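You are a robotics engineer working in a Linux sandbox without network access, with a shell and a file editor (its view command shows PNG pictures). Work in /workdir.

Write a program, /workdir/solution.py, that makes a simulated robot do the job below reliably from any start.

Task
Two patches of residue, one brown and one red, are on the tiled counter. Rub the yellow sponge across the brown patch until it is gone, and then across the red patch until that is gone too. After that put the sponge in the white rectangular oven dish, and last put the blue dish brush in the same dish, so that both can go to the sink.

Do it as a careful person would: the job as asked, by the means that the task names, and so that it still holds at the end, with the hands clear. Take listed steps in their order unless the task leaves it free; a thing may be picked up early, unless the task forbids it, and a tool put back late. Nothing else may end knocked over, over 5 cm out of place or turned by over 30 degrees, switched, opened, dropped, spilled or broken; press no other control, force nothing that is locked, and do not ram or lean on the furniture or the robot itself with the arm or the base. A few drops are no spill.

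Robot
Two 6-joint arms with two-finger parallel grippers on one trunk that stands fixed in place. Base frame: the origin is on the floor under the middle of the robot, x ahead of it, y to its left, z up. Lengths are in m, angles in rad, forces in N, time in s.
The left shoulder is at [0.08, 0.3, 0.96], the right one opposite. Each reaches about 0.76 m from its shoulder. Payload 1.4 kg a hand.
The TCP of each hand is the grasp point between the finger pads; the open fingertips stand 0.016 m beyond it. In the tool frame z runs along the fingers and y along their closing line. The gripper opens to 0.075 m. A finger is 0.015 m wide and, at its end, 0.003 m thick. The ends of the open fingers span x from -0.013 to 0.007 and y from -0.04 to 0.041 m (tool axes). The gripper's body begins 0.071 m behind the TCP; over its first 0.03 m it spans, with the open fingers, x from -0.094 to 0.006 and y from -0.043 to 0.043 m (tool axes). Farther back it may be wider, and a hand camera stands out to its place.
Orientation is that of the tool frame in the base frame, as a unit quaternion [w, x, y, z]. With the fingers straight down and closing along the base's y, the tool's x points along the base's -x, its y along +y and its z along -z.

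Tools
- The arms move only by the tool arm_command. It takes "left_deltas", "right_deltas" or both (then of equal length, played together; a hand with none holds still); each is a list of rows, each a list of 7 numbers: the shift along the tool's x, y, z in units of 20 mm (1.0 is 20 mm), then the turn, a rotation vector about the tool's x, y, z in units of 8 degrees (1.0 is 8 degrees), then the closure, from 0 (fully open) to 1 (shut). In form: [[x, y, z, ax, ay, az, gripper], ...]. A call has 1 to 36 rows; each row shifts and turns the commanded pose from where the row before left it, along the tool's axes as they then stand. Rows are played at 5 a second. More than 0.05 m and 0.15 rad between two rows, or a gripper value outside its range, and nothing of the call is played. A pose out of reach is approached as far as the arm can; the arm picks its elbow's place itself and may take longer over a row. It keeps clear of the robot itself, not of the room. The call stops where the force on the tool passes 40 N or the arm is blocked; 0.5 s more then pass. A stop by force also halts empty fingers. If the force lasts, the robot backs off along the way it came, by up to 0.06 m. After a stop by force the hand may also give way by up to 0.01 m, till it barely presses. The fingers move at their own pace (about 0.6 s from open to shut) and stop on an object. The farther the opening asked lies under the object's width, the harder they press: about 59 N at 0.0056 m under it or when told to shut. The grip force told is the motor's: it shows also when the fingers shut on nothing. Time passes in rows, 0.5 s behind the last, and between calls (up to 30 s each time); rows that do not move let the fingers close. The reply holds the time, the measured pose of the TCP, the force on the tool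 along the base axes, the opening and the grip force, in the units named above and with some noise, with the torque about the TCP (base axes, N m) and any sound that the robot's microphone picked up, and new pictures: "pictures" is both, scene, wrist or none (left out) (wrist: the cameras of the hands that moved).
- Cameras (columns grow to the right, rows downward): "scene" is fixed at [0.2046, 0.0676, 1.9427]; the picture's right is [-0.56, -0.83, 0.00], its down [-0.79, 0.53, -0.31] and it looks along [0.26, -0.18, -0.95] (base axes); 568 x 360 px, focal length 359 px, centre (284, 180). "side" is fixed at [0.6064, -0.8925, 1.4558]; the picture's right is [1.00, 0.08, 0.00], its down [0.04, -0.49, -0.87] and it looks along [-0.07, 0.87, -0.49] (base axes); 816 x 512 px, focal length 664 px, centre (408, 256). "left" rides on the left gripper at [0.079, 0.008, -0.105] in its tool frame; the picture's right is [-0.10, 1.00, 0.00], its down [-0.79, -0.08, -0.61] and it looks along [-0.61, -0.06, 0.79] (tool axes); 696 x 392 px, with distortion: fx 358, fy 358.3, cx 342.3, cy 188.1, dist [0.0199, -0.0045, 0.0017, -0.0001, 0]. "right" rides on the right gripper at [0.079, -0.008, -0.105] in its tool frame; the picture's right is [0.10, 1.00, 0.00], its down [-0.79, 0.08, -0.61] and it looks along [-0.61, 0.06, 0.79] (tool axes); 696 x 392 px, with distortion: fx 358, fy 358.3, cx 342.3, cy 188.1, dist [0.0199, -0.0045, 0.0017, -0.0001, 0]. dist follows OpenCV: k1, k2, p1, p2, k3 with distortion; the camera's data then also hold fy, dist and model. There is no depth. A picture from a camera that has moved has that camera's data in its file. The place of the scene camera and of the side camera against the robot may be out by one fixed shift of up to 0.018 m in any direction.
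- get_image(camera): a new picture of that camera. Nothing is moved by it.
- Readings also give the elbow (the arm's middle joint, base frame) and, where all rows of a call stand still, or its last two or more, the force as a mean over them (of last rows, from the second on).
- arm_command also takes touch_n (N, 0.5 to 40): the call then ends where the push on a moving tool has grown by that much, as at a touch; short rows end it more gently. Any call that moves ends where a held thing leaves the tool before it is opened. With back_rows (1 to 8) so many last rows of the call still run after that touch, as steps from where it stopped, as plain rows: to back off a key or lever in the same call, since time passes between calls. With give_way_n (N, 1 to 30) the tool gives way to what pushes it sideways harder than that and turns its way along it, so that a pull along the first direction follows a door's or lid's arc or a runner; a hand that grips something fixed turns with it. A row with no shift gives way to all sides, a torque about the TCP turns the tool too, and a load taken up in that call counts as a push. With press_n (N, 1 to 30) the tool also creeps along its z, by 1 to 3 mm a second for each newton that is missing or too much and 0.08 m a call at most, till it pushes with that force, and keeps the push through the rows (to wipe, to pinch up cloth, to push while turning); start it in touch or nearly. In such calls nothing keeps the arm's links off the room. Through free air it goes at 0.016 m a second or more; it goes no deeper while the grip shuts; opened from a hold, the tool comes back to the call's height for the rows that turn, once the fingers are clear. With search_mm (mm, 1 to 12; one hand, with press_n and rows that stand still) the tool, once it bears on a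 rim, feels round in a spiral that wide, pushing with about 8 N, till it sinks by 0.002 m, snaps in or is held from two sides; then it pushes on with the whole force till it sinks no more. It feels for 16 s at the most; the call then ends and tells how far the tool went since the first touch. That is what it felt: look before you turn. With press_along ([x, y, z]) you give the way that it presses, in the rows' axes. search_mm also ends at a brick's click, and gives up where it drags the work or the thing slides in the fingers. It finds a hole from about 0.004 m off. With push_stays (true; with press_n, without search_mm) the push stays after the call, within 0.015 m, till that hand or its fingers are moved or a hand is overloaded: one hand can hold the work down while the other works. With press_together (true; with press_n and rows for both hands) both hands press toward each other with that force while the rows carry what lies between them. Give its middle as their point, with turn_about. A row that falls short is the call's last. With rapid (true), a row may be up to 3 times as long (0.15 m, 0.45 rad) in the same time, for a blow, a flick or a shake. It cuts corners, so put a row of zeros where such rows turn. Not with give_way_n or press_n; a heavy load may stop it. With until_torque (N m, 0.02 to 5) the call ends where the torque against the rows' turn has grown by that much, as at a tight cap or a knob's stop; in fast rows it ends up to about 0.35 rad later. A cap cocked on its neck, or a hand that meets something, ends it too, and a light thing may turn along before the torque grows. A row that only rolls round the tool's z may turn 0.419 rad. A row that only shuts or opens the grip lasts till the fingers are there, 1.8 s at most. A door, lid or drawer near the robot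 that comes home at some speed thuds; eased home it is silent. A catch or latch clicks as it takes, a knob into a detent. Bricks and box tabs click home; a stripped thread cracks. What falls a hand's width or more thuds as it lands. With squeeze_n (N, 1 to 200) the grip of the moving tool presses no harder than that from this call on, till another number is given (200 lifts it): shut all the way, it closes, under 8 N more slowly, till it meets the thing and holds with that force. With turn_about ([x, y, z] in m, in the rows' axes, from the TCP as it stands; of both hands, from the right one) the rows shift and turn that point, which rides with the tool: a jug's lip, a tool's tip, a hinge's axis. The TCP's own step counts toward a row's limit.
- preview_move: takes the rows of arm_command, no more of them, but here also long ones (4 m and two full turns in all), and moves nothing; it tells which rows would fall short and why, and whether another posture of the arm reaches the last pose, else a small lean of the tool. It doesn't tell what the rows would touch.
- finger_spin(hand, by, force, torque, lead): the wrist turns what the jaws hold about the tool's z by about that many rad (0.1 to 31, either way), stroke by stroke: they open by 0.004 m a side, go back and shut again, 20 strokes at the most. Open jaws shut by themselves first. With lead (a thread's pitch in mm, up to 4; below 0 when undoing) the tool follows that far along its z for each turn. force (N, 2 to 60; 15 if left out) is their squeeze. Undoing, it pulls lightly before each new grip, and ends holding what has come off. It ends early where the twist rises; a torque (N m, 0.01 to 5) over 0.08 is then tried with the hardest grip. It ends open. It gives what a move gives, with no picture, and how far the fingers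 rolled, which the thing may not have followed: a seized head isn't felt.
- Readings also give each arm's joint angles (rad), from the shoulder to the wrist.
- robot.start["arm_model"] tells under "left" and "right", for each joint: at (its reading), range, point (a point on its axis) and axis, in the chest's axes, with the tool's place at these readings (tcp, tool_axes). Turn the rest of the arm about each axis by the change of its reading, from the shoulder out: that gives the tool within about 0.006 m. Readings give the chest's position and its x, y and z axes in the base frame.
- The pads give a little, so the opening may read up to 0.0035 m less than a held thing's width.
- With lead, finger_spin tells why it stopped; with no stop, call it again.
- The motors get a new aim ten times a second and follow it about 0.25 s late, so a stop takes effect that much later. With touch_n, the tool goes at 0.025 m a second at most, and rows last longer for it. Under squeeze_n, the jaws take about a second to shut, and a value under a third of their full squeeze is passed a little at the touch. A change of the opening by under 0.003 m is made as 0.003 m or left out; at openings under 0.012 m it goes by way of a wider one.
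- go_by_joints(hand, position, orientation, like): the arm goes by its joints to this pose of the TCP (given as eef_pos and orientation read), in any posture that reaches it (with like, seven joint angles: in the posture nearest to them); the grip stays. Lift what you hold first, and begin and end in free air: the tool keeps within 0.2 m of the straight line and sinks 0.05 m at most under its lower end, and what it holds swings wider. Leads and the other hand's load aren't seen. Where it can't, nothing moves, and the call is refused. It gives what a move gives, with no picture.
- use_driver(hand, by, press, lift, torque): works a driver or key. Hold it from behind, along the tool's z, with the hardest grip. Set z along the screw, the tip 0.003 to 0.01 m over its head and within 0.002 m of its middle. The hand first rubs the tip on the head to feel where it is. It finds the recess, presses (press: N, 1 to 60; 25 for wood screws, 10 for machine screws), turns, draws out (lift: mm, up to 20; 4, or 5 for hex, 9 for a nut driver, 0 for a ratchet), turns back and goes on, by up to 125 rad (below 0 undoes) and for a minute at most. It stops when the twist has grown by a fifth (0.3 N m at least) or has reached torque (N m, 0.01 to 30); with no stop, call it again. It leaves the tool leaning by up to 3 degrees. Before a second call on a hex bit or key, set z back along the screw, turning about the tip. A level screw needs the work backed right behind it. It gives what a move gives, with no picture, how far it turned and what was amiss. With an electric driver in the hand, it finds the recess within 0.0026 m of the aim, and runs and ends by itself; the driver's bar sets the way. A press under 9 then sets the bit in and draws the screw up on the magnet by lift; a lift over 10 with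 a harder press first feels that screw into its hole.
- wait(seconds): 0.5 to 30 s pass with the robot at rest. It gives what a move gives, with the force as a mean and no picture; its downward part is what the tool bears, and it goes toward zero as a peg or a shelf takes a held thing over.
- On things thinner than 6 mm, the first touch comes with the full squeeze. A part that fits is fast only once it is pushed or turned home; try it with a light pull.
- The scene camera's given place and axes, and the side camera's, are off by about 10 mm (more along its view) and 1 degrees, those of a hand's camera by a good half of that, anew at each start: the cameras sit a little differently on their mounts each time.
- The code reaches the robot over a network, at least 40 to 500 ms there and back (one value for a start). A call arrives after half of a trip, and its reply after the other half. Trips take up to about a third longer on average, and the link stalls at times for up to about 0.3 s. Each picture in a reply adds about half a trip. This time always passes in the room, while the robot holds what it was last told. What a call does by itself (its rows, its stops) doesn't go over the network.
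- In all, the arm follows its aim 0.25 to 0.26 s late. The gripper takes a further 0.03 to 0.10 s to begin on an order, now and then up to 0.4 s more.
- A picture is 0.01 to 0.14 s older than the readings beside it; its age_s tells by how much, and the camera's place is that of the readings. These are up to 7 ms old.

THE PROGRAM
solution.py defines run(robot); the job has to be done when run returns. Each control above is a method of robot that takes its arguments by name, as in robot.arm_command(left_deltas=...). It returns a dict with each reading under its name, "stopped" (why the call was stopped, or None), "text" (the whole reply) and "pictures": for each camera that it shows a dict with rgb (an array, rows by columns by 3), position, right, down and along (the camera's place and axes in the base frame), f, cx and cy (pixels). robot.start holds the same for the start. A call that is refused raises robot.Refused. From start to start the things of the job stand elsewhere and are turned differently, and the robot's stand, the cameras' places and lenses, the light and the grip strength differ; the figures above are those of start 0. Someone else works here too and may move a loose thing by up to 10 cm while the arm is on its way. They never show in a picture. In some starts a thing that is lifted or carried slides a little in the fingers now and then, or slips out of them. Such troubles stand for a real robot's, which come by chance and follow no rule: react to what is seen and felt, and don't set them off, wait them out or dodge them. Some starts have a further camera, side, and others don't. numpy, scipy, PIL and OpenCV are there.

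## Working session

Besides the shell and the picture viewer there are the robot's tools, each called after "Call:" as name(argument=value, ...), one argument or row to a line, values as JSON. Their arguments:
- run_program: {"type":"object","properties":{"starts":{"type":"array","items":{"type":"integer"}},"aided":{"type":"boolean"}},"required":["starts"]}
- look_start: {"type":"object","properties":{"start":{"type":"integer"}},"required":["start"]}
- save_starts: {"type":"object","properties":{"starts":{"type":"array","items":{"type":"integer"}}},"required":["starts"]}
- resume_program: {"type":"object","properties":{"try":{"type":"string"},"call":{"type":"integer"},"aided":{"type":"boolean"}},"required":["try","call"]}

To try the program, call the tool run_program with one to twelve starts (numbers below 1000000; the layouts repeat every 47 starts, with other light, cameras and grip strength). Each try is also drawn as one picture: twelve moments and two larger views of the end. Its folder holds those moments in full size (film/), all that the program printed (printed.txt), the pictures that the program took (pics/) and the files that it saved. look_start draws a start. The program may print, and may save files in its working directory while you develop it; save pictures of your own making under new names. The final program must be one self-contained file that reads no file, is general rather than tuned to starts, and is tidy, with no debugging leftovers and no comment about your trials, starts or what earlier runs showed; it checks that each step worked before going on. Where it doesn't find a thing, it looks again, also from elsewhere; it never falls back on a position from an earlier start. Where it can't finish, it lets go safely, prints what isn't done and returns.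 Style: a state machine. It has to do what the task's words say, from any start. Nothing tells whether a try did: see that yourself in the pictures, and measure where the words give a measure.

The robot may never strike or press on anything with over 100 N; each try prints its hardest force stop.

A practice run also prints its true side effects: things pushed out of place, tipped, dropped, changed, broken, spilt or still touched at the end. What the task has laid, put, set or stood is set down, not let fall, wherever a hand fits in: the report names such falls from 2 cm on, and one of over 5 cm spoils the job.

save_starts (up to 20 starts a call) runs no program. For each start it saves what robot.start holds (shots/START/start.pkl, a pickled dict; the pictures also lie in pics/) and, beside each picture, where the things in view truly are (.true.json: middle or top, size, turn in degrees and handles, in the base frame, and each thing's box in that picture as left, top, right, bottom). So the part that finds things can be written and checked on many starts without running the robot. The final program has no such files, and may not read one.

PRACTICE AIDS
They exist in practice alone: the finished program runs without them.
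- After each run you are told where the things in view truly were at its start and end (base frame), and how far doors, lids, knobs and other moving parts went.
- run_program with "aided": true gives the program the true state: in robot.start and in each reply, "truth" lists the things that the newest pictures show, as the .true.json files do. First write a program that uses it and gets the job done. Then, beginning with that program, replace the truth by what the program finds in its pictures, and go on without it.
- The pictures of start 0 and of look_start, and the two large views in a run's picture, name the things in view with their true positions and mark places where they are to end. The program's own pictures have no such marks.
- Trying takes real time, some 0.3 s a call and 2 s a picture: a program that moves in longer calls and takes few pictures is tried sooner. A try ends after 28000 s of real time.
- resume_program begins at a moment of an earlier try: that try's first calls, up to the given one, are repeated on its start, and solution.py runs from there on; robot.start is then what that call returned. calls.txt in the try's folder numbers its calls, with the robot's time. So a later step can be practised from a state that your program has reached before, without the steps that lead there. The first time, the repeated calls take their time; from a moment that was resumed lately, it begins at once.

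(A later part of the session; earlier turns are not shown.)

```bash
cd /workdir && cat src/c_arm.py
```

```text
# --------------------------------------------------------------------------
# The arms
# --------------------------------------------------------------------------

def hand_axes(yaw, lean, roll=0.0):
    """Tool axes: fingers down, leaning toward the yaw, then rolled about that heading."""
    angles = np.stack(np.broadcast_arrays(yaw, roll, np.pi - np.asarray(lean)), -1)
    return Rotation.from_euler("ZXY", angles.reshape(-1, 3)).as_matrix().reshape(angles.shape + (3,))


def finger_points(opening):
    """Corners of the two fingers in the tool frame (2 x corners x 3)."""
    one = FINGER + [0, opening / 2, 0]
    return np.array([one * [1, -1, 1], one])


def finger_beads(opening):
    """The fingers as balls (x, y, z, radius) in the tool frame."""
    part = np.linspace(0, 1, 7)
    radius, z = 0.0015 + 0.011 * part, 0.0145 - 0.075 * part
    front = np.column_stack([0.007 + 0.006 * part - radius, opening / 2 + radius, z, radius])
    back = np.column_stack([-0.007 - 0.07 * part, opening / 2 + 0.002 + 0 * part, z, 0.002 + 0 * part])
    return np.vstack([front, back] + [edge * [1, -1, 1, 1] for edge in (front, back)])


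BODY_BEADS = np.array([[x, y, -0.088, 0.02] for x in (-0.008, -0.04, -0.075) for y in (-0.03, 0, 0.03)]
                      + [[x, 0, -0.117, 0.007] for x in (0.01, 0.025, 0.04, 0.055, 0.07)]
                      + [[-0.04, 0, -0.13, 0.035], [0.088, 0, -0.117, 0.017]])


class Arm:
    """One arm: its kinematics, its camera and its motion.

    The motors' readings are off by a few degrees. The errors (stand, joint zeros,
    hand) are learnt from the grout lines that the hand's camera sees.
    """

    def __init__(self, robot, side, base):
        self.robot, self.side, self.base = robot, side, base
        self.outward = 1 if side == "left" else -1
        self.shoulder = np.array([0.06, 0.3 * self.outward, 0.96])
        self.forget()
        self.take(robot.start)
        self.aim, self.aim_known, self.closure = self.read, True, 1 - min(1.0, self.opening / FULL_OPENING)
        self.blocked = False
        self.stated_mount = self.read.inverse() @ View(robot.start["pictures"][side]).given
        self.mount = self.stated_mount

    def forget(self):
        self.errors, self.doubt = np.zeros(len(ERROR_SPREAD)), np.diag(ERROR_SPREAD ** 2)

    def take(self, reply):
        self.readings = {name: reply[f"{self.side}_{name}"] for name in ("eef_pos", "orientation", "joint angles")}
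        w, x, y, z = self.readings["orientation"]
        self.read = Pose(self.readings["eef_pos"], Rotation.from_quat([x, y, z, w]).as_matrix())
        self.angles = self.inverse(self.read)
        self.opening = reply[self.side + "_opening"]
        self.grip_force = reply[self.side + "_finger_force"]

    @property
    def grips(self):
        return self.grip_force > 1.5 and self.opening > 0.004

    # Kinematics as the motors know it, in the base frame.

    def inverse(self, pose):
        wrist = pose.p - pose.R @ WRIST_TO_TCP - self.shoulder
        swing = np.arctan2(wrist[..., 1], wrist[..., 0])
        local = turn(-swing[..., None] * UP) @ pose.R
        x, z = local[..., 0], local[..., 2]
        lean = np.arctan2(z[..., 0], -z[..., 2])
        out = np.hypot(wrist[..., 0], wrist[..., 1]) - SHOULDER_OFFSET - WRIST_LINK * np.sin(lean)
        up = wrist[..., 2] + WRIST_LINK * np.cos(lean)
        cosine = (out ** 2 + up ** 2 - UPPER_ARM ** 2 - FOREARM ** 2) / (2 * UPPER_ARM * FOREARM)
        bend = np.arccos(np.clip(cosine, -1, 1))
        upper = np.arctan2(out, up) - np.arctan2(FOREARM * np.sin(bend), UPPER_ARM + FOREARM * np.cos(bend))
        plain = -np.stack([np.cos(lean), 0 * lean, np.sin(lean)], -1)
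        roll = np.arctan2((np.cross(plain, x) * z).sum(-1), (plain * x).sum(-1))
        return np.stack([swing, upper, bend, lean + upper + bend, np.arcsin(np.clip(z[..., 1], -1, 1)), roll], -1)

    def knuckles(self, angles):
        """The places of the shoulder, the elbow and the two bends of the wrist."""
        swing, upper, bend, pitch = np.moveaxis(angles, -1, 0)[:4]
        slopes = np.stack([0 * upper + np.pi / 2, upper, upper + bend, np.pi - pitch + upper + bend], -1)[..., None]
        links = np.sin(slopes) * heading(swing)[..., None, :] + np.cos(slopes) * UP
        return self.shoulder + np.cumsum(links * [[SHOULDER_OFFSET], [UPPER_ARM], [FOREARM], [WRIST_LINK]], -2)

    def forward(self, angles):
        swing, upper, bend, pitch, side, roll = np.moveaxis(angles, -1, 0)
        R = hand_axes(swing, pitch - upper - bend) @ turn(side[..., None] * [-1, 0, 0]) @ turn(roll[..., None] * UP)
        return Pose(self.knuckles(angles)[..., -1, :] + R @ WRIST_TO_TCP, R)

    # Kinematics with the errors taken out, in the counter frame.

    def frames(self, errors):
        stand = Pose(self.base.p + [errors[0], errors[1], 0], turn(errors[2] * UP) @ self.base.R)
        return stand, errors[3:9], Pose(errors[9:12], turn(errors[12:]))

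    def poses(self, angles, errors=None):
        stand, zeros, hand = self.frames(self.errors if errors is None else errors)
        return stand @ self.forward(angles + zeros) @ hand

    def joints(self, pose):
        stand, zeros, hand = self.frames(self.errors)
        return self.inverse(stand.inverse() @ pose @ hand.inverse()) - zeros

    @staticmethod
    def room(angles):
        """How far the joints stay from their limits; below 0 is out of reach."""
        return np.minimum(angles - JOINT_LOW, JOINT_HIGH - angles).min(-1)

    @property
    def pose(self):
        return self.poses(self.angles)

    @property
    def foot(self):
        return self.frames(self.errors)[0].apply([self.shoulder])[0] * [1, 1, 0]

    def limbs(self, angles):
        """Point sets whose hulls hold the arm, with the hand and what it may grip."""
        stand, zeros, _ = self.frames(self.errors)
        hand, cube = self.poses(angles), np.column_stack(combinations(*[[-1, 1]] * 3))
        knuckles = stand.apply(self.knuckles(angles + zeros))
        limbs = [(knuckles[i:i + 2, None] + 0.042 * cube).reshape(-1, 3) for i in range(3)]
        boxes = (([-0.04, 0, -0.11], [0.06, 0.065, 0.07]), ([0.05, 0, -0.117], [0.06, 0.02, 0.02]),
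                 ([-0.015, 0, -0.015], [0.03, 0.05, 0.035]))
        return limbs + [hand.apply(middle + cube * half) for middle, half in boxes]

    def raised(self, angles, height):
        """The same posture, lifted by about some height at the shoulder alone."""
        out = np.linalg.norm((self.forward(angles).p - self.shoulder)[:2]) - SHOULDER_OFFSET
        return angles - height / out * np.eye(6)[1]

    def arc(self, first, last, step=0.03):
        """Postures after the first, up to the last, on a straight line in joint space."""
        fine = self.poses(np.linspace(first, last, 41))
        effort = np.maximum(np.linalg.norm(np.diff(fine.p, axis=0), axis=1) / step,
                            np.linalg.norm(turn_of((fine[:-1].inverse() @ fine[1:]).R), axis=1) / 0.1)
        done = np.concatenate([[0], np.cumsum(effort + 1e-9)])
        part = np.interp(np.linspace(0, done[-1], int(done[-1]) + 2)[1:], done, np.linspace(0, 1, 41))
        return first + part[:, None] * (last - first)

    # Motion.

    def send(self, steps, **options):
        """Play steps of the commanded pose. False if the arm stopped short."""
        closure = np.full(len(steps.p), self.closure)
        rows = np.column_stack([steps.p / 0.02, np.degrees(turn_of(steps.R)) / 8, closure])
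        reply = self.robot.arm_command(**{self.side + "_deltas": rows.tolist()}, **options)
        self.take(reply)
        self.blocked = bool(reply["stopped"]) and "left the tool" not in reply["stopped"]
        if reply["stopped"] or "out of reach" in reply["text"]:
            self.aim, self.aim_known = self.read, False
            return False
        return True

    def follow(self, path):
        """Go through some postures, leading each joint by its friction. False if it stopped short."""
        travel = np.diff(path, axis=0, prepend=[self.angles])
        aims = self.forward(np.clip(path + JOINT_LAG * np.tanh(travel / 0.004), JOINT_LOW, JOINT_HIGH))
        aims = chain(*(line(self.aim if i == 0 else aims[i - 1], aims[i], 0.045) for i in range(len(path))))
        for first in range(0, len(aims.p), 36):
            stops = chain(self.aim, aims[first:first + 36])
            self.aim = stops[-1]
            if not self.send(stops[:-1].inverse() @ stops[1:]):
                return False
        return True

    def anchor(self):
        """In free air after a stop: make the commanded pose a known one again."""
        if not self.aim_known:
            position, orientation, like = self.readings.values()
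            aim = self.read
            try:
                reply = self.robot.go_by_joints(hand=self.side, position=position, orientation=orientation, like=like)
            except self.robot.Refused:
                return
            self.take(reply)
            self.aim, self.aim_known = aim, True

    def grip(self, opening, **options):
        self.closure = float(np.clip(1 - opening / FULL_OPENING, 0, 1))
        self.send(lying(np.zeros(3), 0, 0), **options)

    # The hand's camera.

    def snap(self):
        view = View(self.robot.get_image(camera=self.side)["pictures"][self.side])
        view.angles, view.opening, view.pose = self.angles, self.opening, self.pose @ self.mount
        return view

    def find_mount(self, views):
        """Place the camera on the hand by where the open fingertips show in some views."""
        light = np.max([v.rgb.max(2) / np.percentile(v.rgb.max(2), 80) for v in views], 0).astype(np.float32)
        light = cv2.GaussianBlur(light, (0, 0), 0.8)
        view, seen = views[0], []
        tips = np.array([FINGERTIP * [1, side, 1] + [0, side * view.opening / 2, 0] for side in (-1, 1)])
        view.pose = self.stated_mount
        for col, row in view.project(tips).round().astype(int):
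            window = light[row - 45:row + 60, col - 50:col + 50]
            dark, bright = np.percentile(window, [4, 70])
            finger = (window < dark + 0.4 * (bright - dark)).astype(np.uint8)
            labels = cv2.connectedComponents(cv2.morphologyEx(finger, cv2.MORPH_OPEN, np.ones((3, 3))))[1]
            rows, cols = np.nonzero(labels == np.bincount(labels[-1], labels[-1] > 0).argmax())
            seen.append([cols[rows < rows.min() + 4].mean() + col - 50, rows.min() + row - 45])

        def misses(shift):
            view.pose = self.stated_mount.shifted(shift)
            return (view.project(tips) - seen).ravel()

        fit = least_squares(misses, np.zeros(3))
        if abs(fit.fun).max() > 4 or abs(fit.x).max() > 0.022:
            return False
        self.mount = self.stated_mount.shifted(fit.x)
        return True

    def register(self, view, hidden, tries=2):
        """Give a view its true pose and learn from it. Returns the fit's merit, 0 for none.

        hidden holds point sets whose outlines cover no tiles.
        """
        hand = self.poses(view.angles)
        view.pose = hand @ self.mount
        view.usable[:] = True
        view.usable[-70:] = False
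        for finger in finger_points(view.opening):
            view.usable &= ~view.outline(hand.apply(finger), 6)
        beside_fingers = view.usable.copy()
        for points in hidden:
            view.usable &= ~view.outline(points, 4)
        nudged = chain(*(self.poses(view.angles, self.errors + 1e-4 * e) for e in np.eye(len(self.errors))))
        slope = np.hstack([nudged.p - hand.p, turn_of(nudged.R @ hand.R.T)]).T / 1e-4
        prior = slope @ self.doubt @ slope.T + np.diag(POSE_PLAY ** 2)
        fit = fit_to_grout(view, level_grid(hand.p, 0.36, 0.0015), hand.p, prior, tries)
        view.usable = beside_fingers
        if fit is None:
            return 0.0
        change, covariance, merit = fit
        gain = self.doubt @ slope.T @ np.linalg.inv(prior)
        self.errors = self.errors + gain @ change
        self.doubt = self.doubt - gain @ (prior - covariance) @ gain.T
        return merit

    def calibrate(self, views):
        """Learn the errors afresh from some views. True if they agree."""
        outcomes = []
        for first in range(len(views)):
            self.forget()
            merits = [self.register(view, [], 8) for view in views[first:] + views[:first]]
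            outcomes.append((merits, self.errors, self.doubt))
        merits, self.errors, self.doubt = max(outcomes, key=lambda outcome: sum(outcome[0]))
        return sum(merit > 100 for merit in merits) >= 3
```

```bash
cd /workdir && sed -n 1,420p src/e_job.py
```

```text
# --------------------------------------------------------------------------
# Moving and looking
# --------------------------------------------------------------------------

class Setback(Exception):
    """A step went wrong in a way that another try may mend."""


class Stuck(Exception):
    """The job can't go on."""


# Where a hand looks at the tiles: further reach, swing, the hand's yaw and its lean.
LOOKOUTS = [(0.0, 0.0, 0.0, 0.21), (0.04, -0.25, -0.87, 0.35), (0.04, 0.1, 0.87, 0.38), (0.09, -0.1, -0.17, 0.52),
            (0.06, -0.45, -0.3, 0.35), (0.06, 0.2, 0.3, 0.3), (0.12, -0.3, 0.3, 0.45)]
CARRY_GAP = 0.024
FINDERS = {"sponge": find_sponge, "brush": find_brush}


class Worker:
    """The robot at the counter, with what it knows and what it holds."""

    def __init__(self, robot):
        self.robot, self.ground = robot, Ground()
        self.base, self.cameras, self.arms, self.all_arms = None, {}, [], []
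        self.held = None

    # Motion.

    def check_hold(self):
        """Raise a setback if the load is gone. A grip that has given way is felt a second time."""
        if self.held is not None and not self.held.arm.grips:
            held = self.held
            held.arm.take(self.robot.wait(seconds=0.6))
            if not held.arm.grips:
                self.held = None
                held.arm.grip(held.opening)
                raise Setback(f"the {held.thing.name} isn't in the hand")

    def go(self, arm, path):
        """Follow some postures, and go on after a stop that has a harmless cause."""
        for _ in range(4):
            through = arm.follow(path)
            self.check_hold()
            if through:
                return
            if arm.blocked:
                raise Setback("the hand has met something")
            path = path[np.linalg.norm(path - arm.angles, axis=1).argmin():]

    def move(self, arm, angles, step=0.03):
        self.go(arm, arm.arc(arm.angles, angles, step))

    def settle(self, arm, angles, tolerance):
        """Go to a posture gently and correct what is missed."""
        asked, wanted = angles, arm.poses(angles).p
        for _ in range(3):
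            self.move(arm, asked, 0.01)
            if np.linalg.norm(arm.pose.p - wanted) < tolerance:
                return
            asked = asked + 0.7 * np.clip(angles - arm.angles, -0.015, 0.015)

    def bulk(self, arm):
        """The hand and what it holds as balls in the tool frame, and the name of what it holds."""
        beads = [finger_beads(arm.opening), BODY_BEADS]
        if self.held is None or self.held.arm is not arm:
            return np.vstack(beads), None
        load = self.held.thing.beads
        beads.append(np.column_stack([self.held.hold.local(load[:, :3]), load[:, 3]]))
        return np.vstack(beads), self.held.thing.name

    def lifted(self, arm, angles, height):
        """The posture, raised if need be until the hand and its load are at least that high."""
        beads, _ = self.bulk(arm)
        for _ in range(3):
            lowest = (arm.poses(angles).apply(beads[:, :3])[:, 2] - beads[:, 3]).min()
            angles = arm.raised(angles, max(0.0, height - lowest))
        return angles

    def is_clear(self, arm, postures, least):
        """True if hand and load keep off the things in some postures, and about that high over the floor."""
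        gap, over = self.ground.clearance(arm.poses(postures), *self.bulk(arm))
        return gap.min() > CARRY_GAP and over.min() > least - 0.012

    def cleared(self, arm, angles):
        """The posture, raised if need be until the hand and its load are clear of the things."""
        postures = [arm.raised(angles, height) for height in np.arange(0, 0.15, 0.01)]
        return next((posture for posture in postures if self.is_clear(arm, posture[None], 0.0)), postures[-1])

    def travel(self, arm, goal, least=0.1):
        """Go up, across and down to a posture, no lower than some height and clear of the things."""
        for height in np.arange(least, 0.2, 0.01):
            first, last = self.lifted(arm, arm.angles, height), self.lifted(arm, goal, height)
            across = arm.arc(first, last)
            if self.is_clear(arm, across, least):
                break
        self.go(arm, np.vstack([arm.arc(arm.angles, first), first, across, last, arm.arc(last, goal, 0.02)]))
        arm.anchor()

    def rise(self, arm):
        """Bring a hand that hangs before the counter straight up."""
        pose = arm.pose
        if pose.p[2] < 0.09:
            top = Pose([pose.p[0] - 0.01, pose.p[1], 0.11], hand_axes(yaw_of(pose) + np.pi, 0.14))
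            self.go(arm, arm.joints(line(pose, top, 0.03)))

    def park(self, arm):
        """Draw an arm back from the counter and out of the cameras' way."""
        swing = arm.outward * max(0.35, np.arccos(np.clip((-0.13 - arm.foot[0]) / 0.24, -1, 1)))
        place = Pose(arm.foot + 0.24 * heading(swing) + 0.12 * UP, hand_axes(swing, 0.26))
        if np.linalg.norm(arm.pose.p - place.p) > 0.03:
            self.travel(arm, arm.joints(place))

    def stand_aside(self, middle, radius):
        """Carry the load along the front row of tiles to where the arm hides least of a zone."""
        arm, hold = self.held.arm, self.held.hold
        view, zone = self.overview(), level_grid(middle, radius, radius / 5)
        now = arm.pose @ hold.inverse()
        x, y, twist = combinations([0.08, 0.13], middle[1] + np.arange(-0.3, 0.31, 0.05), [-0.5, 0.0, 0.5])
        postures = arm.joints(lying(x, y, yaw_of(now) + twist, 0.05) @ hold)

        def drawback(angles):
            hidden = np.any([view.outline(points, 4) for points in self.outlines(arm, angles)], 0)
            return 20 * view.sample(hidden.astype(np.float32), zone).mean() + 0.5 * abs(angles - arm.angles).sum()

        goal = min(postures[arm.room(postures) > 0.1], key=drawback, default=arm.angles)
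        self.travel(arm, self.cleared(arm, goal), 0.04)

    def lower(self, plan):
        """Lower the load onto its place. False if it meets something well above that."""
        arm = plan.arm
        above = arm.raised(plan.angles, 0.025)
        self.settle(arm, above, 0.004)
        if arm.pose.p[2] > arm.poses(above).p[2] + 0.012:
            return False
        self.move(arm, arm.raised(plan.angles, -0.003), 0.008)
        return True

    def release(self, plan):
        """Open the hand and draw it up."""
        self.held, self.ground.things[plan.thing.name] = None, plan.thing
        plan.arm.grip(plan.opening)
        self.move(plan.arm, self.lifted(plan.arm, plan.arm.angles, 0.08), 0.015)

    def put_down(self, plan):
        self.travel(plan.arm, plan.arm.raised(plan.angles, 0.03), 0.03)
        self.lower(plan)
        self.release(plan)

    def withdraw(self):
        """Put a held thing back where it was taken, and park the arms."""
        if self.held is not None:
            self.put_down(self.held)
        for arm in self.arms:
            self.park(arm)

    # Looking.

    def picture(self, camera):
        return View(self.robot.get_image(camera=camera)["pictures"][camera])

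    def place_cameras(self):
        """Find where the robot and its fixed cameras stand against the counter."""
        names = [name for name in ("scene", "side") if name in self.robot.start["pictures"]]
        for name in 3 * names:
            view = self.picture(name)
            self.base = find_counter(view)
            if self.base is not None:
                self.cameras[name] = view.pose
                return
        raise Stuck("the counter doesn't show")

    def overview(self, camera="scene"):
        """A new view from a fixed camera, without what the arms hide."""
        view = self.picture(camera)
        if camera not in self.cameras:
            view.pose = self.base @ view.given
            middle = np.array([0.2, view.on_level(view.centre, 0.0)[1], 0.0])
            fit_to_grout(view, level_grid(middle, 0.5, 0.002), middle, np.diag([0.02] * 6) ** 2, 8)
            self.cameras[camera] = view.pose
        view.pose = self.cameras[camera]
        for arm in self.all_arms:
            for points in self.outlines(arm, arm.angles):
                view.usable &= ~view.outline(points, 2)
        return view

    def outlines(self, arm, angles):
        """Point sets whose hulls hold an arm in some posture, with its load."""
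        if self.held is None or self.held.arm is not arm:
            return arm.limbs(angles)
        return arm.limbs(angles) + [self.held.thing._replace(pose=arm.poses(angles) @ self.held.hold.inverse()).hull]

    def look_out(self, arm, reach, swing, yaw, lean):
        out = np.clip(-arm.foot[0], 0.29, 0.36) + reach
        place = arm.foot + out * heading(arm.outward * swing) + 0.12 * UP
        self.travel(arm, arm.joints(Pose(place, hand_axes(arm.outward * yaw, lean))))
        return arm.snap()

    def learn_errors(self, arm):
        """Show the tiles to a hand's camera until the arm's errors are known. False if they aren't."""
        arm.grip(FULL_OPENING)
        views = []
        for lookout in LOOKOUTS:
            views.append(self.look_out(arm, *lookout))
            if len(views) >= 4:
                arm.find_mount(views)
                if arm.calibrate(views):
                    return True
        arm.forget()
        return False

    def other_views(self):
        """Further views of the counter, from the fixed cameras and then from the hands."""
        for camera in ("scene", "side"):
            if camera in self.robot.start["pictures"]:
                yield self.overview(camera)
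        for arm in self.arms if self.held is None else []:
            for lookout in LOOKOUTS[3:]:
                view = self.look_out(arm, *lookout)
                arm.register(view, self.ground.hulls())
                yield view
            self.park(arm)

    def locate(self, name, finder, view):
        """What a finder makes of a view or, failing that, of other ones."""
        found, views = finder(view), self.other_views()
        while found is None:
            view = next(views, None)
            if view is None:
                raise Stuck(f"the {name} doesn't show")
            found = finder(view)
        return found

    def locate_things(self, view):
        ground = self.ground
        ground.dish = self.locate("dish", lambda v: find_dish(v, ground.dish) or find_dish(v), view)
        for name, finder in FINDERS.items():
            if self.held is None or self.held.thing.name != name:
                ground.things[name] = self.locate(name, lambda v: finder(v, ground), view)

    def look_closely(self, arm, thing):
        """A thing under the hand, placed better if need be; None if no camera shows it where it lay.

        The hand's camera looks along the thing at a slant, so its word counts only across it.
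        """
        view, finder = arm.snap(), FINDERS[thing.name]
        arm.register(view, self.ground.hulls())
        seen = finder(view, self.ground, thing)
        if seen is not None:
            along = thing.pose.local(seen.pose.p)[0]
            seen = seen._replace(pose=seen.pose.shifted(-along * thing.pose.R[:, 0]))
            if abs(along) < 0.022 and seen.distance(thing) < 0.013:
                return seen
        seen = finder(self.overview(), self.ground, thing)
        return thing if seen is not None and seen.distance(thing) < 0.013 else None

    def seek_smears(self, middle, radius):
        """The brown points in a zone, and the share of it that the scene camera shows."""
        self.stand_aside(middle, radius)
        view = self.overview()
        view.usable &= ~view.outline(self.ground.hulls()[-1])
        return find_smears(view, middle, radius)

    def look_past_load(self, arm):
        view, load = arm.snap(), self.outlines(arm, arm.angles)[-1]
        arm.register(view, self.ground.hulls() + [load])
        view.usable &= ~view.outline(load, 15)
        return view

    def vantage(self, arm, view, points):
        """The posture in which a view like a given one from the hand shows most of some points close up."""
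        middle = points.mean(0)
        back, aside, height, twist, lean = combinations(np.arange(0, 0.13, 0.03), np.arange(-0.12, 0.13, 0.03),
                                                        [0.07, 0.1], np.arange(-2, 3) * 0.3, np.arange(4) * 0.15)
        yaw = np.arctan2(*(middle - arm.foot)[1::-1]) + twist
        frames = lying(middle[0], middle[1], yaw, height) @ lying(-back, aside, 0)
        postures = arm.joints(Pose(frames.p, hand_axes(yaw, lean)))
        gap, over = self.ground.clearance(arm.poses(postures), *self.bulk(arm))
        postures = np.vstack([arm.angles, postures[(arm.room(postures) > 0.1) & (gap > CARRY_GAP) & (over > 0.035)]])
        local = (arm.poses(postures) @ arm.mount).inverse().apply(points)
        shown = view.sees(view.pose.apply(local)) & (np.linalg.norm(local, axis=-1) < CLOSE_UP - 0.005)
        return postures[(shown.mean(1) - 0.03 * abs(postures - arm.angles).sum(1)).argmax()]

    def seek_drops(self, middle, radius):
        """The red drops in a zone, and the share of it that the hand's camera shows in a few looks."""
        arm, zone = self.held.arm, level_grid(middle, radius, 0.01).reshape(-1, 3)
        zone = zone[np.linalg.norm(zone - middle, axis=1) < radius]
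        self.move(arm, self.lifted(arm, arm.angles, 0.04), 0.02)
        unseen, drops, view = zone, np.zeros((0, 3)), self.look_past_load(arm)
        for _ in range(4):
            self.travel(arm, self.vantage(arm, view, unseen), 0.04)
            view = self.look_past_load(arm)
            drops = np.vstack([drops, find_drops(view)])
            unseen = unseen[~view.sees(unseen[None])[0] | (np.linalg.norm(unseen - view.pose.p, axis=1) > CLOSE_UP)]
            if len(unseen) < 0.02 * len(zone):
                break
        return drops[np.linalg.norm(drops - middle, axis=1) < radius + 0.03], 1 - len(unseen) / len(zone)

    def brush_in_sight(self, arm):
        """The pixels that the held brush fills in the hand's camera, as far as the fingertips."""
        view = arm.snap()
        inside = view.outline(self.outlines(arm, arm.angles)[-1], 10)
        logs = np.log(cv2.GaussianBlur(view.rgb.astype(np.float32), (0, 0), 1.5) + 4)
        tip_row = int(view.project(arm.pose.apply([FINGERTIP]))[0, 1])
        return (inside & (logs[..., 2] - logs[..., 0] > 0.3))[:tip_row]


# --------------------------------------------------------------------------
# The job
# --------------------------------------------------------------------------

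class State(Enum):
    SURVEY = auto()
    CALIBRATE = auto()
    REVIEW = auto()
    CHOOSE = auto()
    DRAW = auto()
    TAKE = auto()
    LIFT = auto()
    WIPE = auto()
    INSPECT = auto()
    SET_ASIDE = auto()
    STOW = auto()
    RECOVER = auto()
    DONE = auto()


TASKS = {"brown": "wipe off the brown patch", "red": "wipe off the red patch",
         "sponge": "put the sponge in the dish", "brush": "put the brush in the dish"}
MOST_VISITS, MOST_ROUNDS = 24, 6


class Job(Worker):
    """The state machine. Each state has a method of its name that returns the next state."""

    def __init__(self, robot):
        super().__init__(robot)
        self.tasks, self.laid, self.uncalibrated = list(TASKS), set(), []
        self.plan, self.visits, self.rounds = NO_PLAN, Counter(), Counter()
        self.doubted, self.dish_confirmed, self.flaws = None, False, []

    def run(self):
        state = State.SURVEY
        while state is not State.DONE:
            self.visits[state] += 1
            if self.visits[state] > MOST_VISITS:
                raise Stuck("too many tries have failed")
            try:
                state = getattr(self, state.name.lower())()
            except (Setback, self.robot.Refused) as setback:
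                print(f"{state.name}: {setback}")
                state = State.RECOVER

    def with_load(self):
        """The state that does the next task with the thing in the hand."""
        return State.WIPE if self.tasks[0] in self.ground.patches else State.STOW

    def survey(self):
        """Place the cameras and the arms against the counter."""
        self.place_cameras()
        self.all_arms = [Arm(self.robot, side, self.base) for side in ("left", "right")]
        self.uncalibrated = [arm for arm in self.all_arms if arm.foot[0] > -0.55]
        return State.CALIBRATE

    def calibrate(self):
        """Learn the errors of the arms that reach the counter."""
        for arm in list(self.uncalibrated):
            self.rise(arm)
            if self.learn_errors(arm):
                self.arms.append(arm)
            self.uncalibrated.remove(arm)
            self.park(arm)
        return State.REVIEW

    def review(self):
        """With the arms out of the way, find everything and see what is left to do."""
        for arm in self.arms:
            self.park(arm)
        ground, view = self.ground, self.overview()
        self.locate_things(view)
        for colour in ("brown", "red"):
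            if colour in self.tasks and colour not in ground.patches:
                near = ground.things["sponge"].pose.p
                ground.patches[colour] = self.locate(colour + " patch", lambda v: find_patch(v, colour, near), view)
        ground.map_clutter(view)
        self.laid = {name for name in self.laid if ground.holds(ground.things[name])}
        self.tasks = [task for task in TASKS if task in ground.patches or task in FINDERS and task not in self.laid]
        return State.CHOOSE if self.tasks else State.DONE

    def choose(self):
        """Choose the hand and the grasp; a sponge that lies badly is first drawn to a better place."""
        ground, task = self.ground, self.tasks[0]
        if task == "brush":
            self.plan = choose_brush_grasp(self.arms, ground.things["brush"], ground)
        else:
            self.plan = choose_sponge_grasp(self.arms, ground.things["sponge"], self.tasks, ground)
        if task in FINDERS and ground.holds(ground.things[task]) and self.plan.cost > 3:
            self.flaws.append(f"the {task} fell into the dish, where no hand gets at it to set it down")
            self.laid.add(task)
            return State.REVIEW
        if task != "brush" and self.plan.cost > 4 + 2 * self.visits[State.DRAW]:
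            draw = choose_draw(self.arms, ground.things["sponge"], self.tasks, ground)
            if draw.cost + 0.5 < self.plan.cost:
                self.plan = draw
                return State.DRAW
        if not np.isfinite(self.plan.cost):
            raise Stuck("no hand can grip what comes next")
        return State.TAKE

    def confirm(self, arm, thing):
        """The thing under the hand, looked at again. It must show where it lay, unless that was just reviewed."""
        seen, reviewed = self.look_closely(arm, thing), self.ground.things[thing.name]
        if seen is None:
            earlier, self.doubted = self.doubted, reviewed
            if earlier is None or reviewed.distance(earlier) > 0.006:
                raise Setback(f"the {thing.name} doesn't show where it lay")
        return seen or thing

    def reach_for(self, thing, hold):
        """Bring the open hand to just over its hold on a thing. Returns the thing as it is seen on the way."""
```

```bash
cd /workdir && sed -n 420,760p src/e_job.py
```

```text
        """Bring the open hand to just over its hold on a thing. Returns the thing as it is seen on the way."""
        arm = self.plan.arm
        for other in self.arms:
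            if other is not arm:
                self.park(other)
        arm.grip(self.plan.opening)
        there, behind = arm.joints(thing.pose @ chain(hold, hold @ Pose(-0.04 * UP, np.eye(3))))
        handy = arm.room(behind) > 0.03 and abs(behind - there).max() < 0.35
        self.travel(arm, arm.raised(behind, 0.035) if handy else arm.raised(there, 0.075))
        thing = self.confirm(arm, thing)
        self.settle(arm, arm.raised(self.posture_for(thing, hold), 0.047), 0.003)
        return thing

    def posture_for(self, thing, hold):
        """The planned arm's posture for a hold on a thing whose place has been corrected."""
        angles = self.plan.arm.joints(thing.pose @ hold)
        return angles if self.plan.arm.room(angles) > 0 else self.plan.angles

    def draw(self):
        """Press the fingertips on the sponge and slide it."""
        arm, path = self.plan.arm, self.plan.thing.pose
        self.reach_for(self.plan.thing._replace(pose=path[0]), self.plan.hold)
        postures = arm.joints(path @ self.plan.hold.shifted(-0.013 * UP))
        self.move(arm, postures[0], 0.008)
        self.go(arm, postures)
        self.move(arm, arm.raised(arm.angles, 0.05), 0.015)
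        return State.REVIEW

    def take(self):
        """Grip the sponge, or the brush: that gently at first and with the fingertips down on the counter."""
        plan, arm = self.plan, self.plan.arm
        thing = self.reach_for(plan.thing, plan.hold)
        self.confirm(arm, thing)
        angles = self.posture_for(thing, plan.hold)
        tips = arm.poses(angles).apply(finger_points(plan.opening)[:, :4].reshape(-1, 3))
        above = arm.raised(angles, max(0.0, 0.002 - (tips[:, 2] - self.ground.floor(tips)).min()))
        self.settle(arm, above, 0.004)
        if arm.pose.p[2] > arm.poses(above).p[2] + 0.012:
            raise Setback(f"the fingers don't get down beside the {thing.name}")
        if thing.name == "brush":
            arm.grip(0.03, squeeze_n=9)
            self.move(arm, arm.raised(angles, -0.002), 0.004)
            arm.grip(0.0)
            arm.grip(0.0, squeeze_n=45)
        else:
            arm.grip(0.75 * thing.size[1])
        hold = plan.hold.shifted((thing.pose.local(arm.pose.p) - plan.hold.p) * [1, 0, 1])
        self.held = plan._replace(angles=angles, hold=squared(hold) if thing.name == "brush" else hold, thing=thing)
        self.check_hold()
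        return State.LIFT

    def lift(self):
        """Lift the load a little. A brush that slides toward the fingertips is laid down for a new grasp."""
        held, arm = self.held, self.held.arm
        watched = held.thing.name == "brush" and self.rounds["brush"] < 3
        before = watched and self.brush_in_sight(arm)
        self.move(arm, arm.raised(held.angles, 0.025), 0.01)
        if watched and (before ^ self.brush_in_sight(arm)).mean() > 0.02:
            self.rounds["brush"] += 1
            self.move(arm, held.angles, 0.008)
            self.release(held)
            raise Setback("the brush has slid in the fingers")
        return self.with_load()

    def plan_or_set_aside(self):
        """The plan for the held thing's next task, or None if the sponge had better be grasped anew."""
        arm, hold, thing = self.held.arm, self.held.hold, self.held.thing
        if thing.name == "brush":
            plan = plan_brush_in_dish(arm, hold, thing, self.ground, brush_places(self.ground))
        else:
            plan = plan_next(arm, hold, thing, self.tasks[0], self.ground)
            if plan.cost > 2.5 + self.visits[State.SET_ASIDE]:
                here = thing._replace(pose=arm.pose @ hold.inverse())
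                spots = sponge_spots(self.arms, here, self.tasks, self.ground)
                self.plan = plan_laying(arm, hold, thing, *spots, wide_open(thing), self.ground, [0, -8])
                if self.plan.cost + 1.5 < plan.cost:
                    return None
        if not np.isfinite(plan.cost):
            raise Stuck("the next place is out of reach")
        return plan

    def wipe(self):
        """Rub the sponge over a patch in lanes, there and back."""
        colour, plan = self.tasks[0], self.plan_or_set_aside()
        if plan is None:
            return State.SET_ASIDE
        arm, depth = plan.arm, 0.008 + 0.001 * min(self.rounds[colour], 4)
        turns = plan.thing.pose.shifted(-depth * UP) @ plan.hold
        lanes = arm.joints(chain(turns[0], *(line(turns[i], turns[i + 1], 0.016) for i in range(len(turns.p) - 1))))
        self.travel(arm, arm.raised(lanes[0], 0.03), 0.025)
        self.move(arm, lanes[0], 0.01)
        self.go(arm, lanes)
        self.go(arm, lanes[::-1])
        self.rounds[colour] += 1
        return State.INSPECT

    def inspect(self):
        """Look whether the patch is gone: the brown one fades, the red one leaves drops. What is left is wiped."""
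        colour, patches = self.tasks[0], self.ground.patches
        middle = (patches[colour].min(0) + patches[colour].max(0)) / 2
        radius = np.linalg.norm(patches[colour] - middle, axis=1).max()
        if colour == "brown":
            stains, share = self.seek_smears(middle, min(0.09, radius + 0.025))
        else:
            stains, share = self.seek_drops(middle, min(0.105, radius + 0.055))
        if len(stains) or share < 0.8:
            if self.rounds[colour] < MOST_ROUNDS:
                patches[colour] = np.vstack([patches[colour], stains])
                return State.WIPE
            if len(stains) > 60:
                raise Stuck(f"the {colour} patch doesn't come off")
            self.flaws.append(f"specks of the {colour} patch may be left")
        del patches[colour]
        self.tasks.remove(colour)
        return self.with_load()

    def set_aside(self):
        """Lay the sponge on the counter, for a better grasp or for the other hand."""
        self.put_down(self.plan)
        return State.REVIEW

    def stow(self):
        """Lay the held thing in the dish, once that is seen to stand where it stood."""
        plan, dish = self.plan_or_set_aside(), self.ground.dish
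        if plan is None:
            return State.SET_ASIDE
        self.travel(plan.arm, self.lifted(plan.arm, plan.angles, DISH_HEIGHT + 0.015), 0.05)
        if self.dish_confirmed:
            self.lower(plan)
        elif find_dish(self.overview(), dish) is not dish or not self.lower(plan):
            self.stand_aside(dish.p, 0.17)
            self.locate_things(self.overview())
            self.dish_confirmed = self.ground.dish is dish
            return State.STOW
        self.release(plan)
        self.laid.add(plan.thing.name)
        self.dish_confirmed = False
        return State.REVIEW

    def recover(self):
        """Lift the hands off whatever they have met, and go on with or without the load."""
        for arm in self.arms:
            if arm.pose.p[2] < 0.1:
                arm.follow(arm.arc(arm.angles, self.lifted(arm, arm.angles, 0.07), 0.015))
            arm.anchor()
        self.check_hold()
        if self.uncalibrated:
            return State.CALIBRATE
        return State.REVIEW if self.held is None else self.with_load()


def run(robot):
    job = Job(robot)
    try:
        job.run()
        print(f"Finished, but {'; '.join(job.flaws)}." if job.flaws else
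              "Done: both patches are gone, and the sponge and the brush are in the dish.")
    except Stuck as reason:
        print(f"Stopped, as {reason}. Not done: {'; '.join(TASKS[task] for task in job.tasks)}.")
        try:
            job.withdraw()
        except (Setback, robot.Refused) as setback:
            print(f"While withdrawing: {setback}")
```

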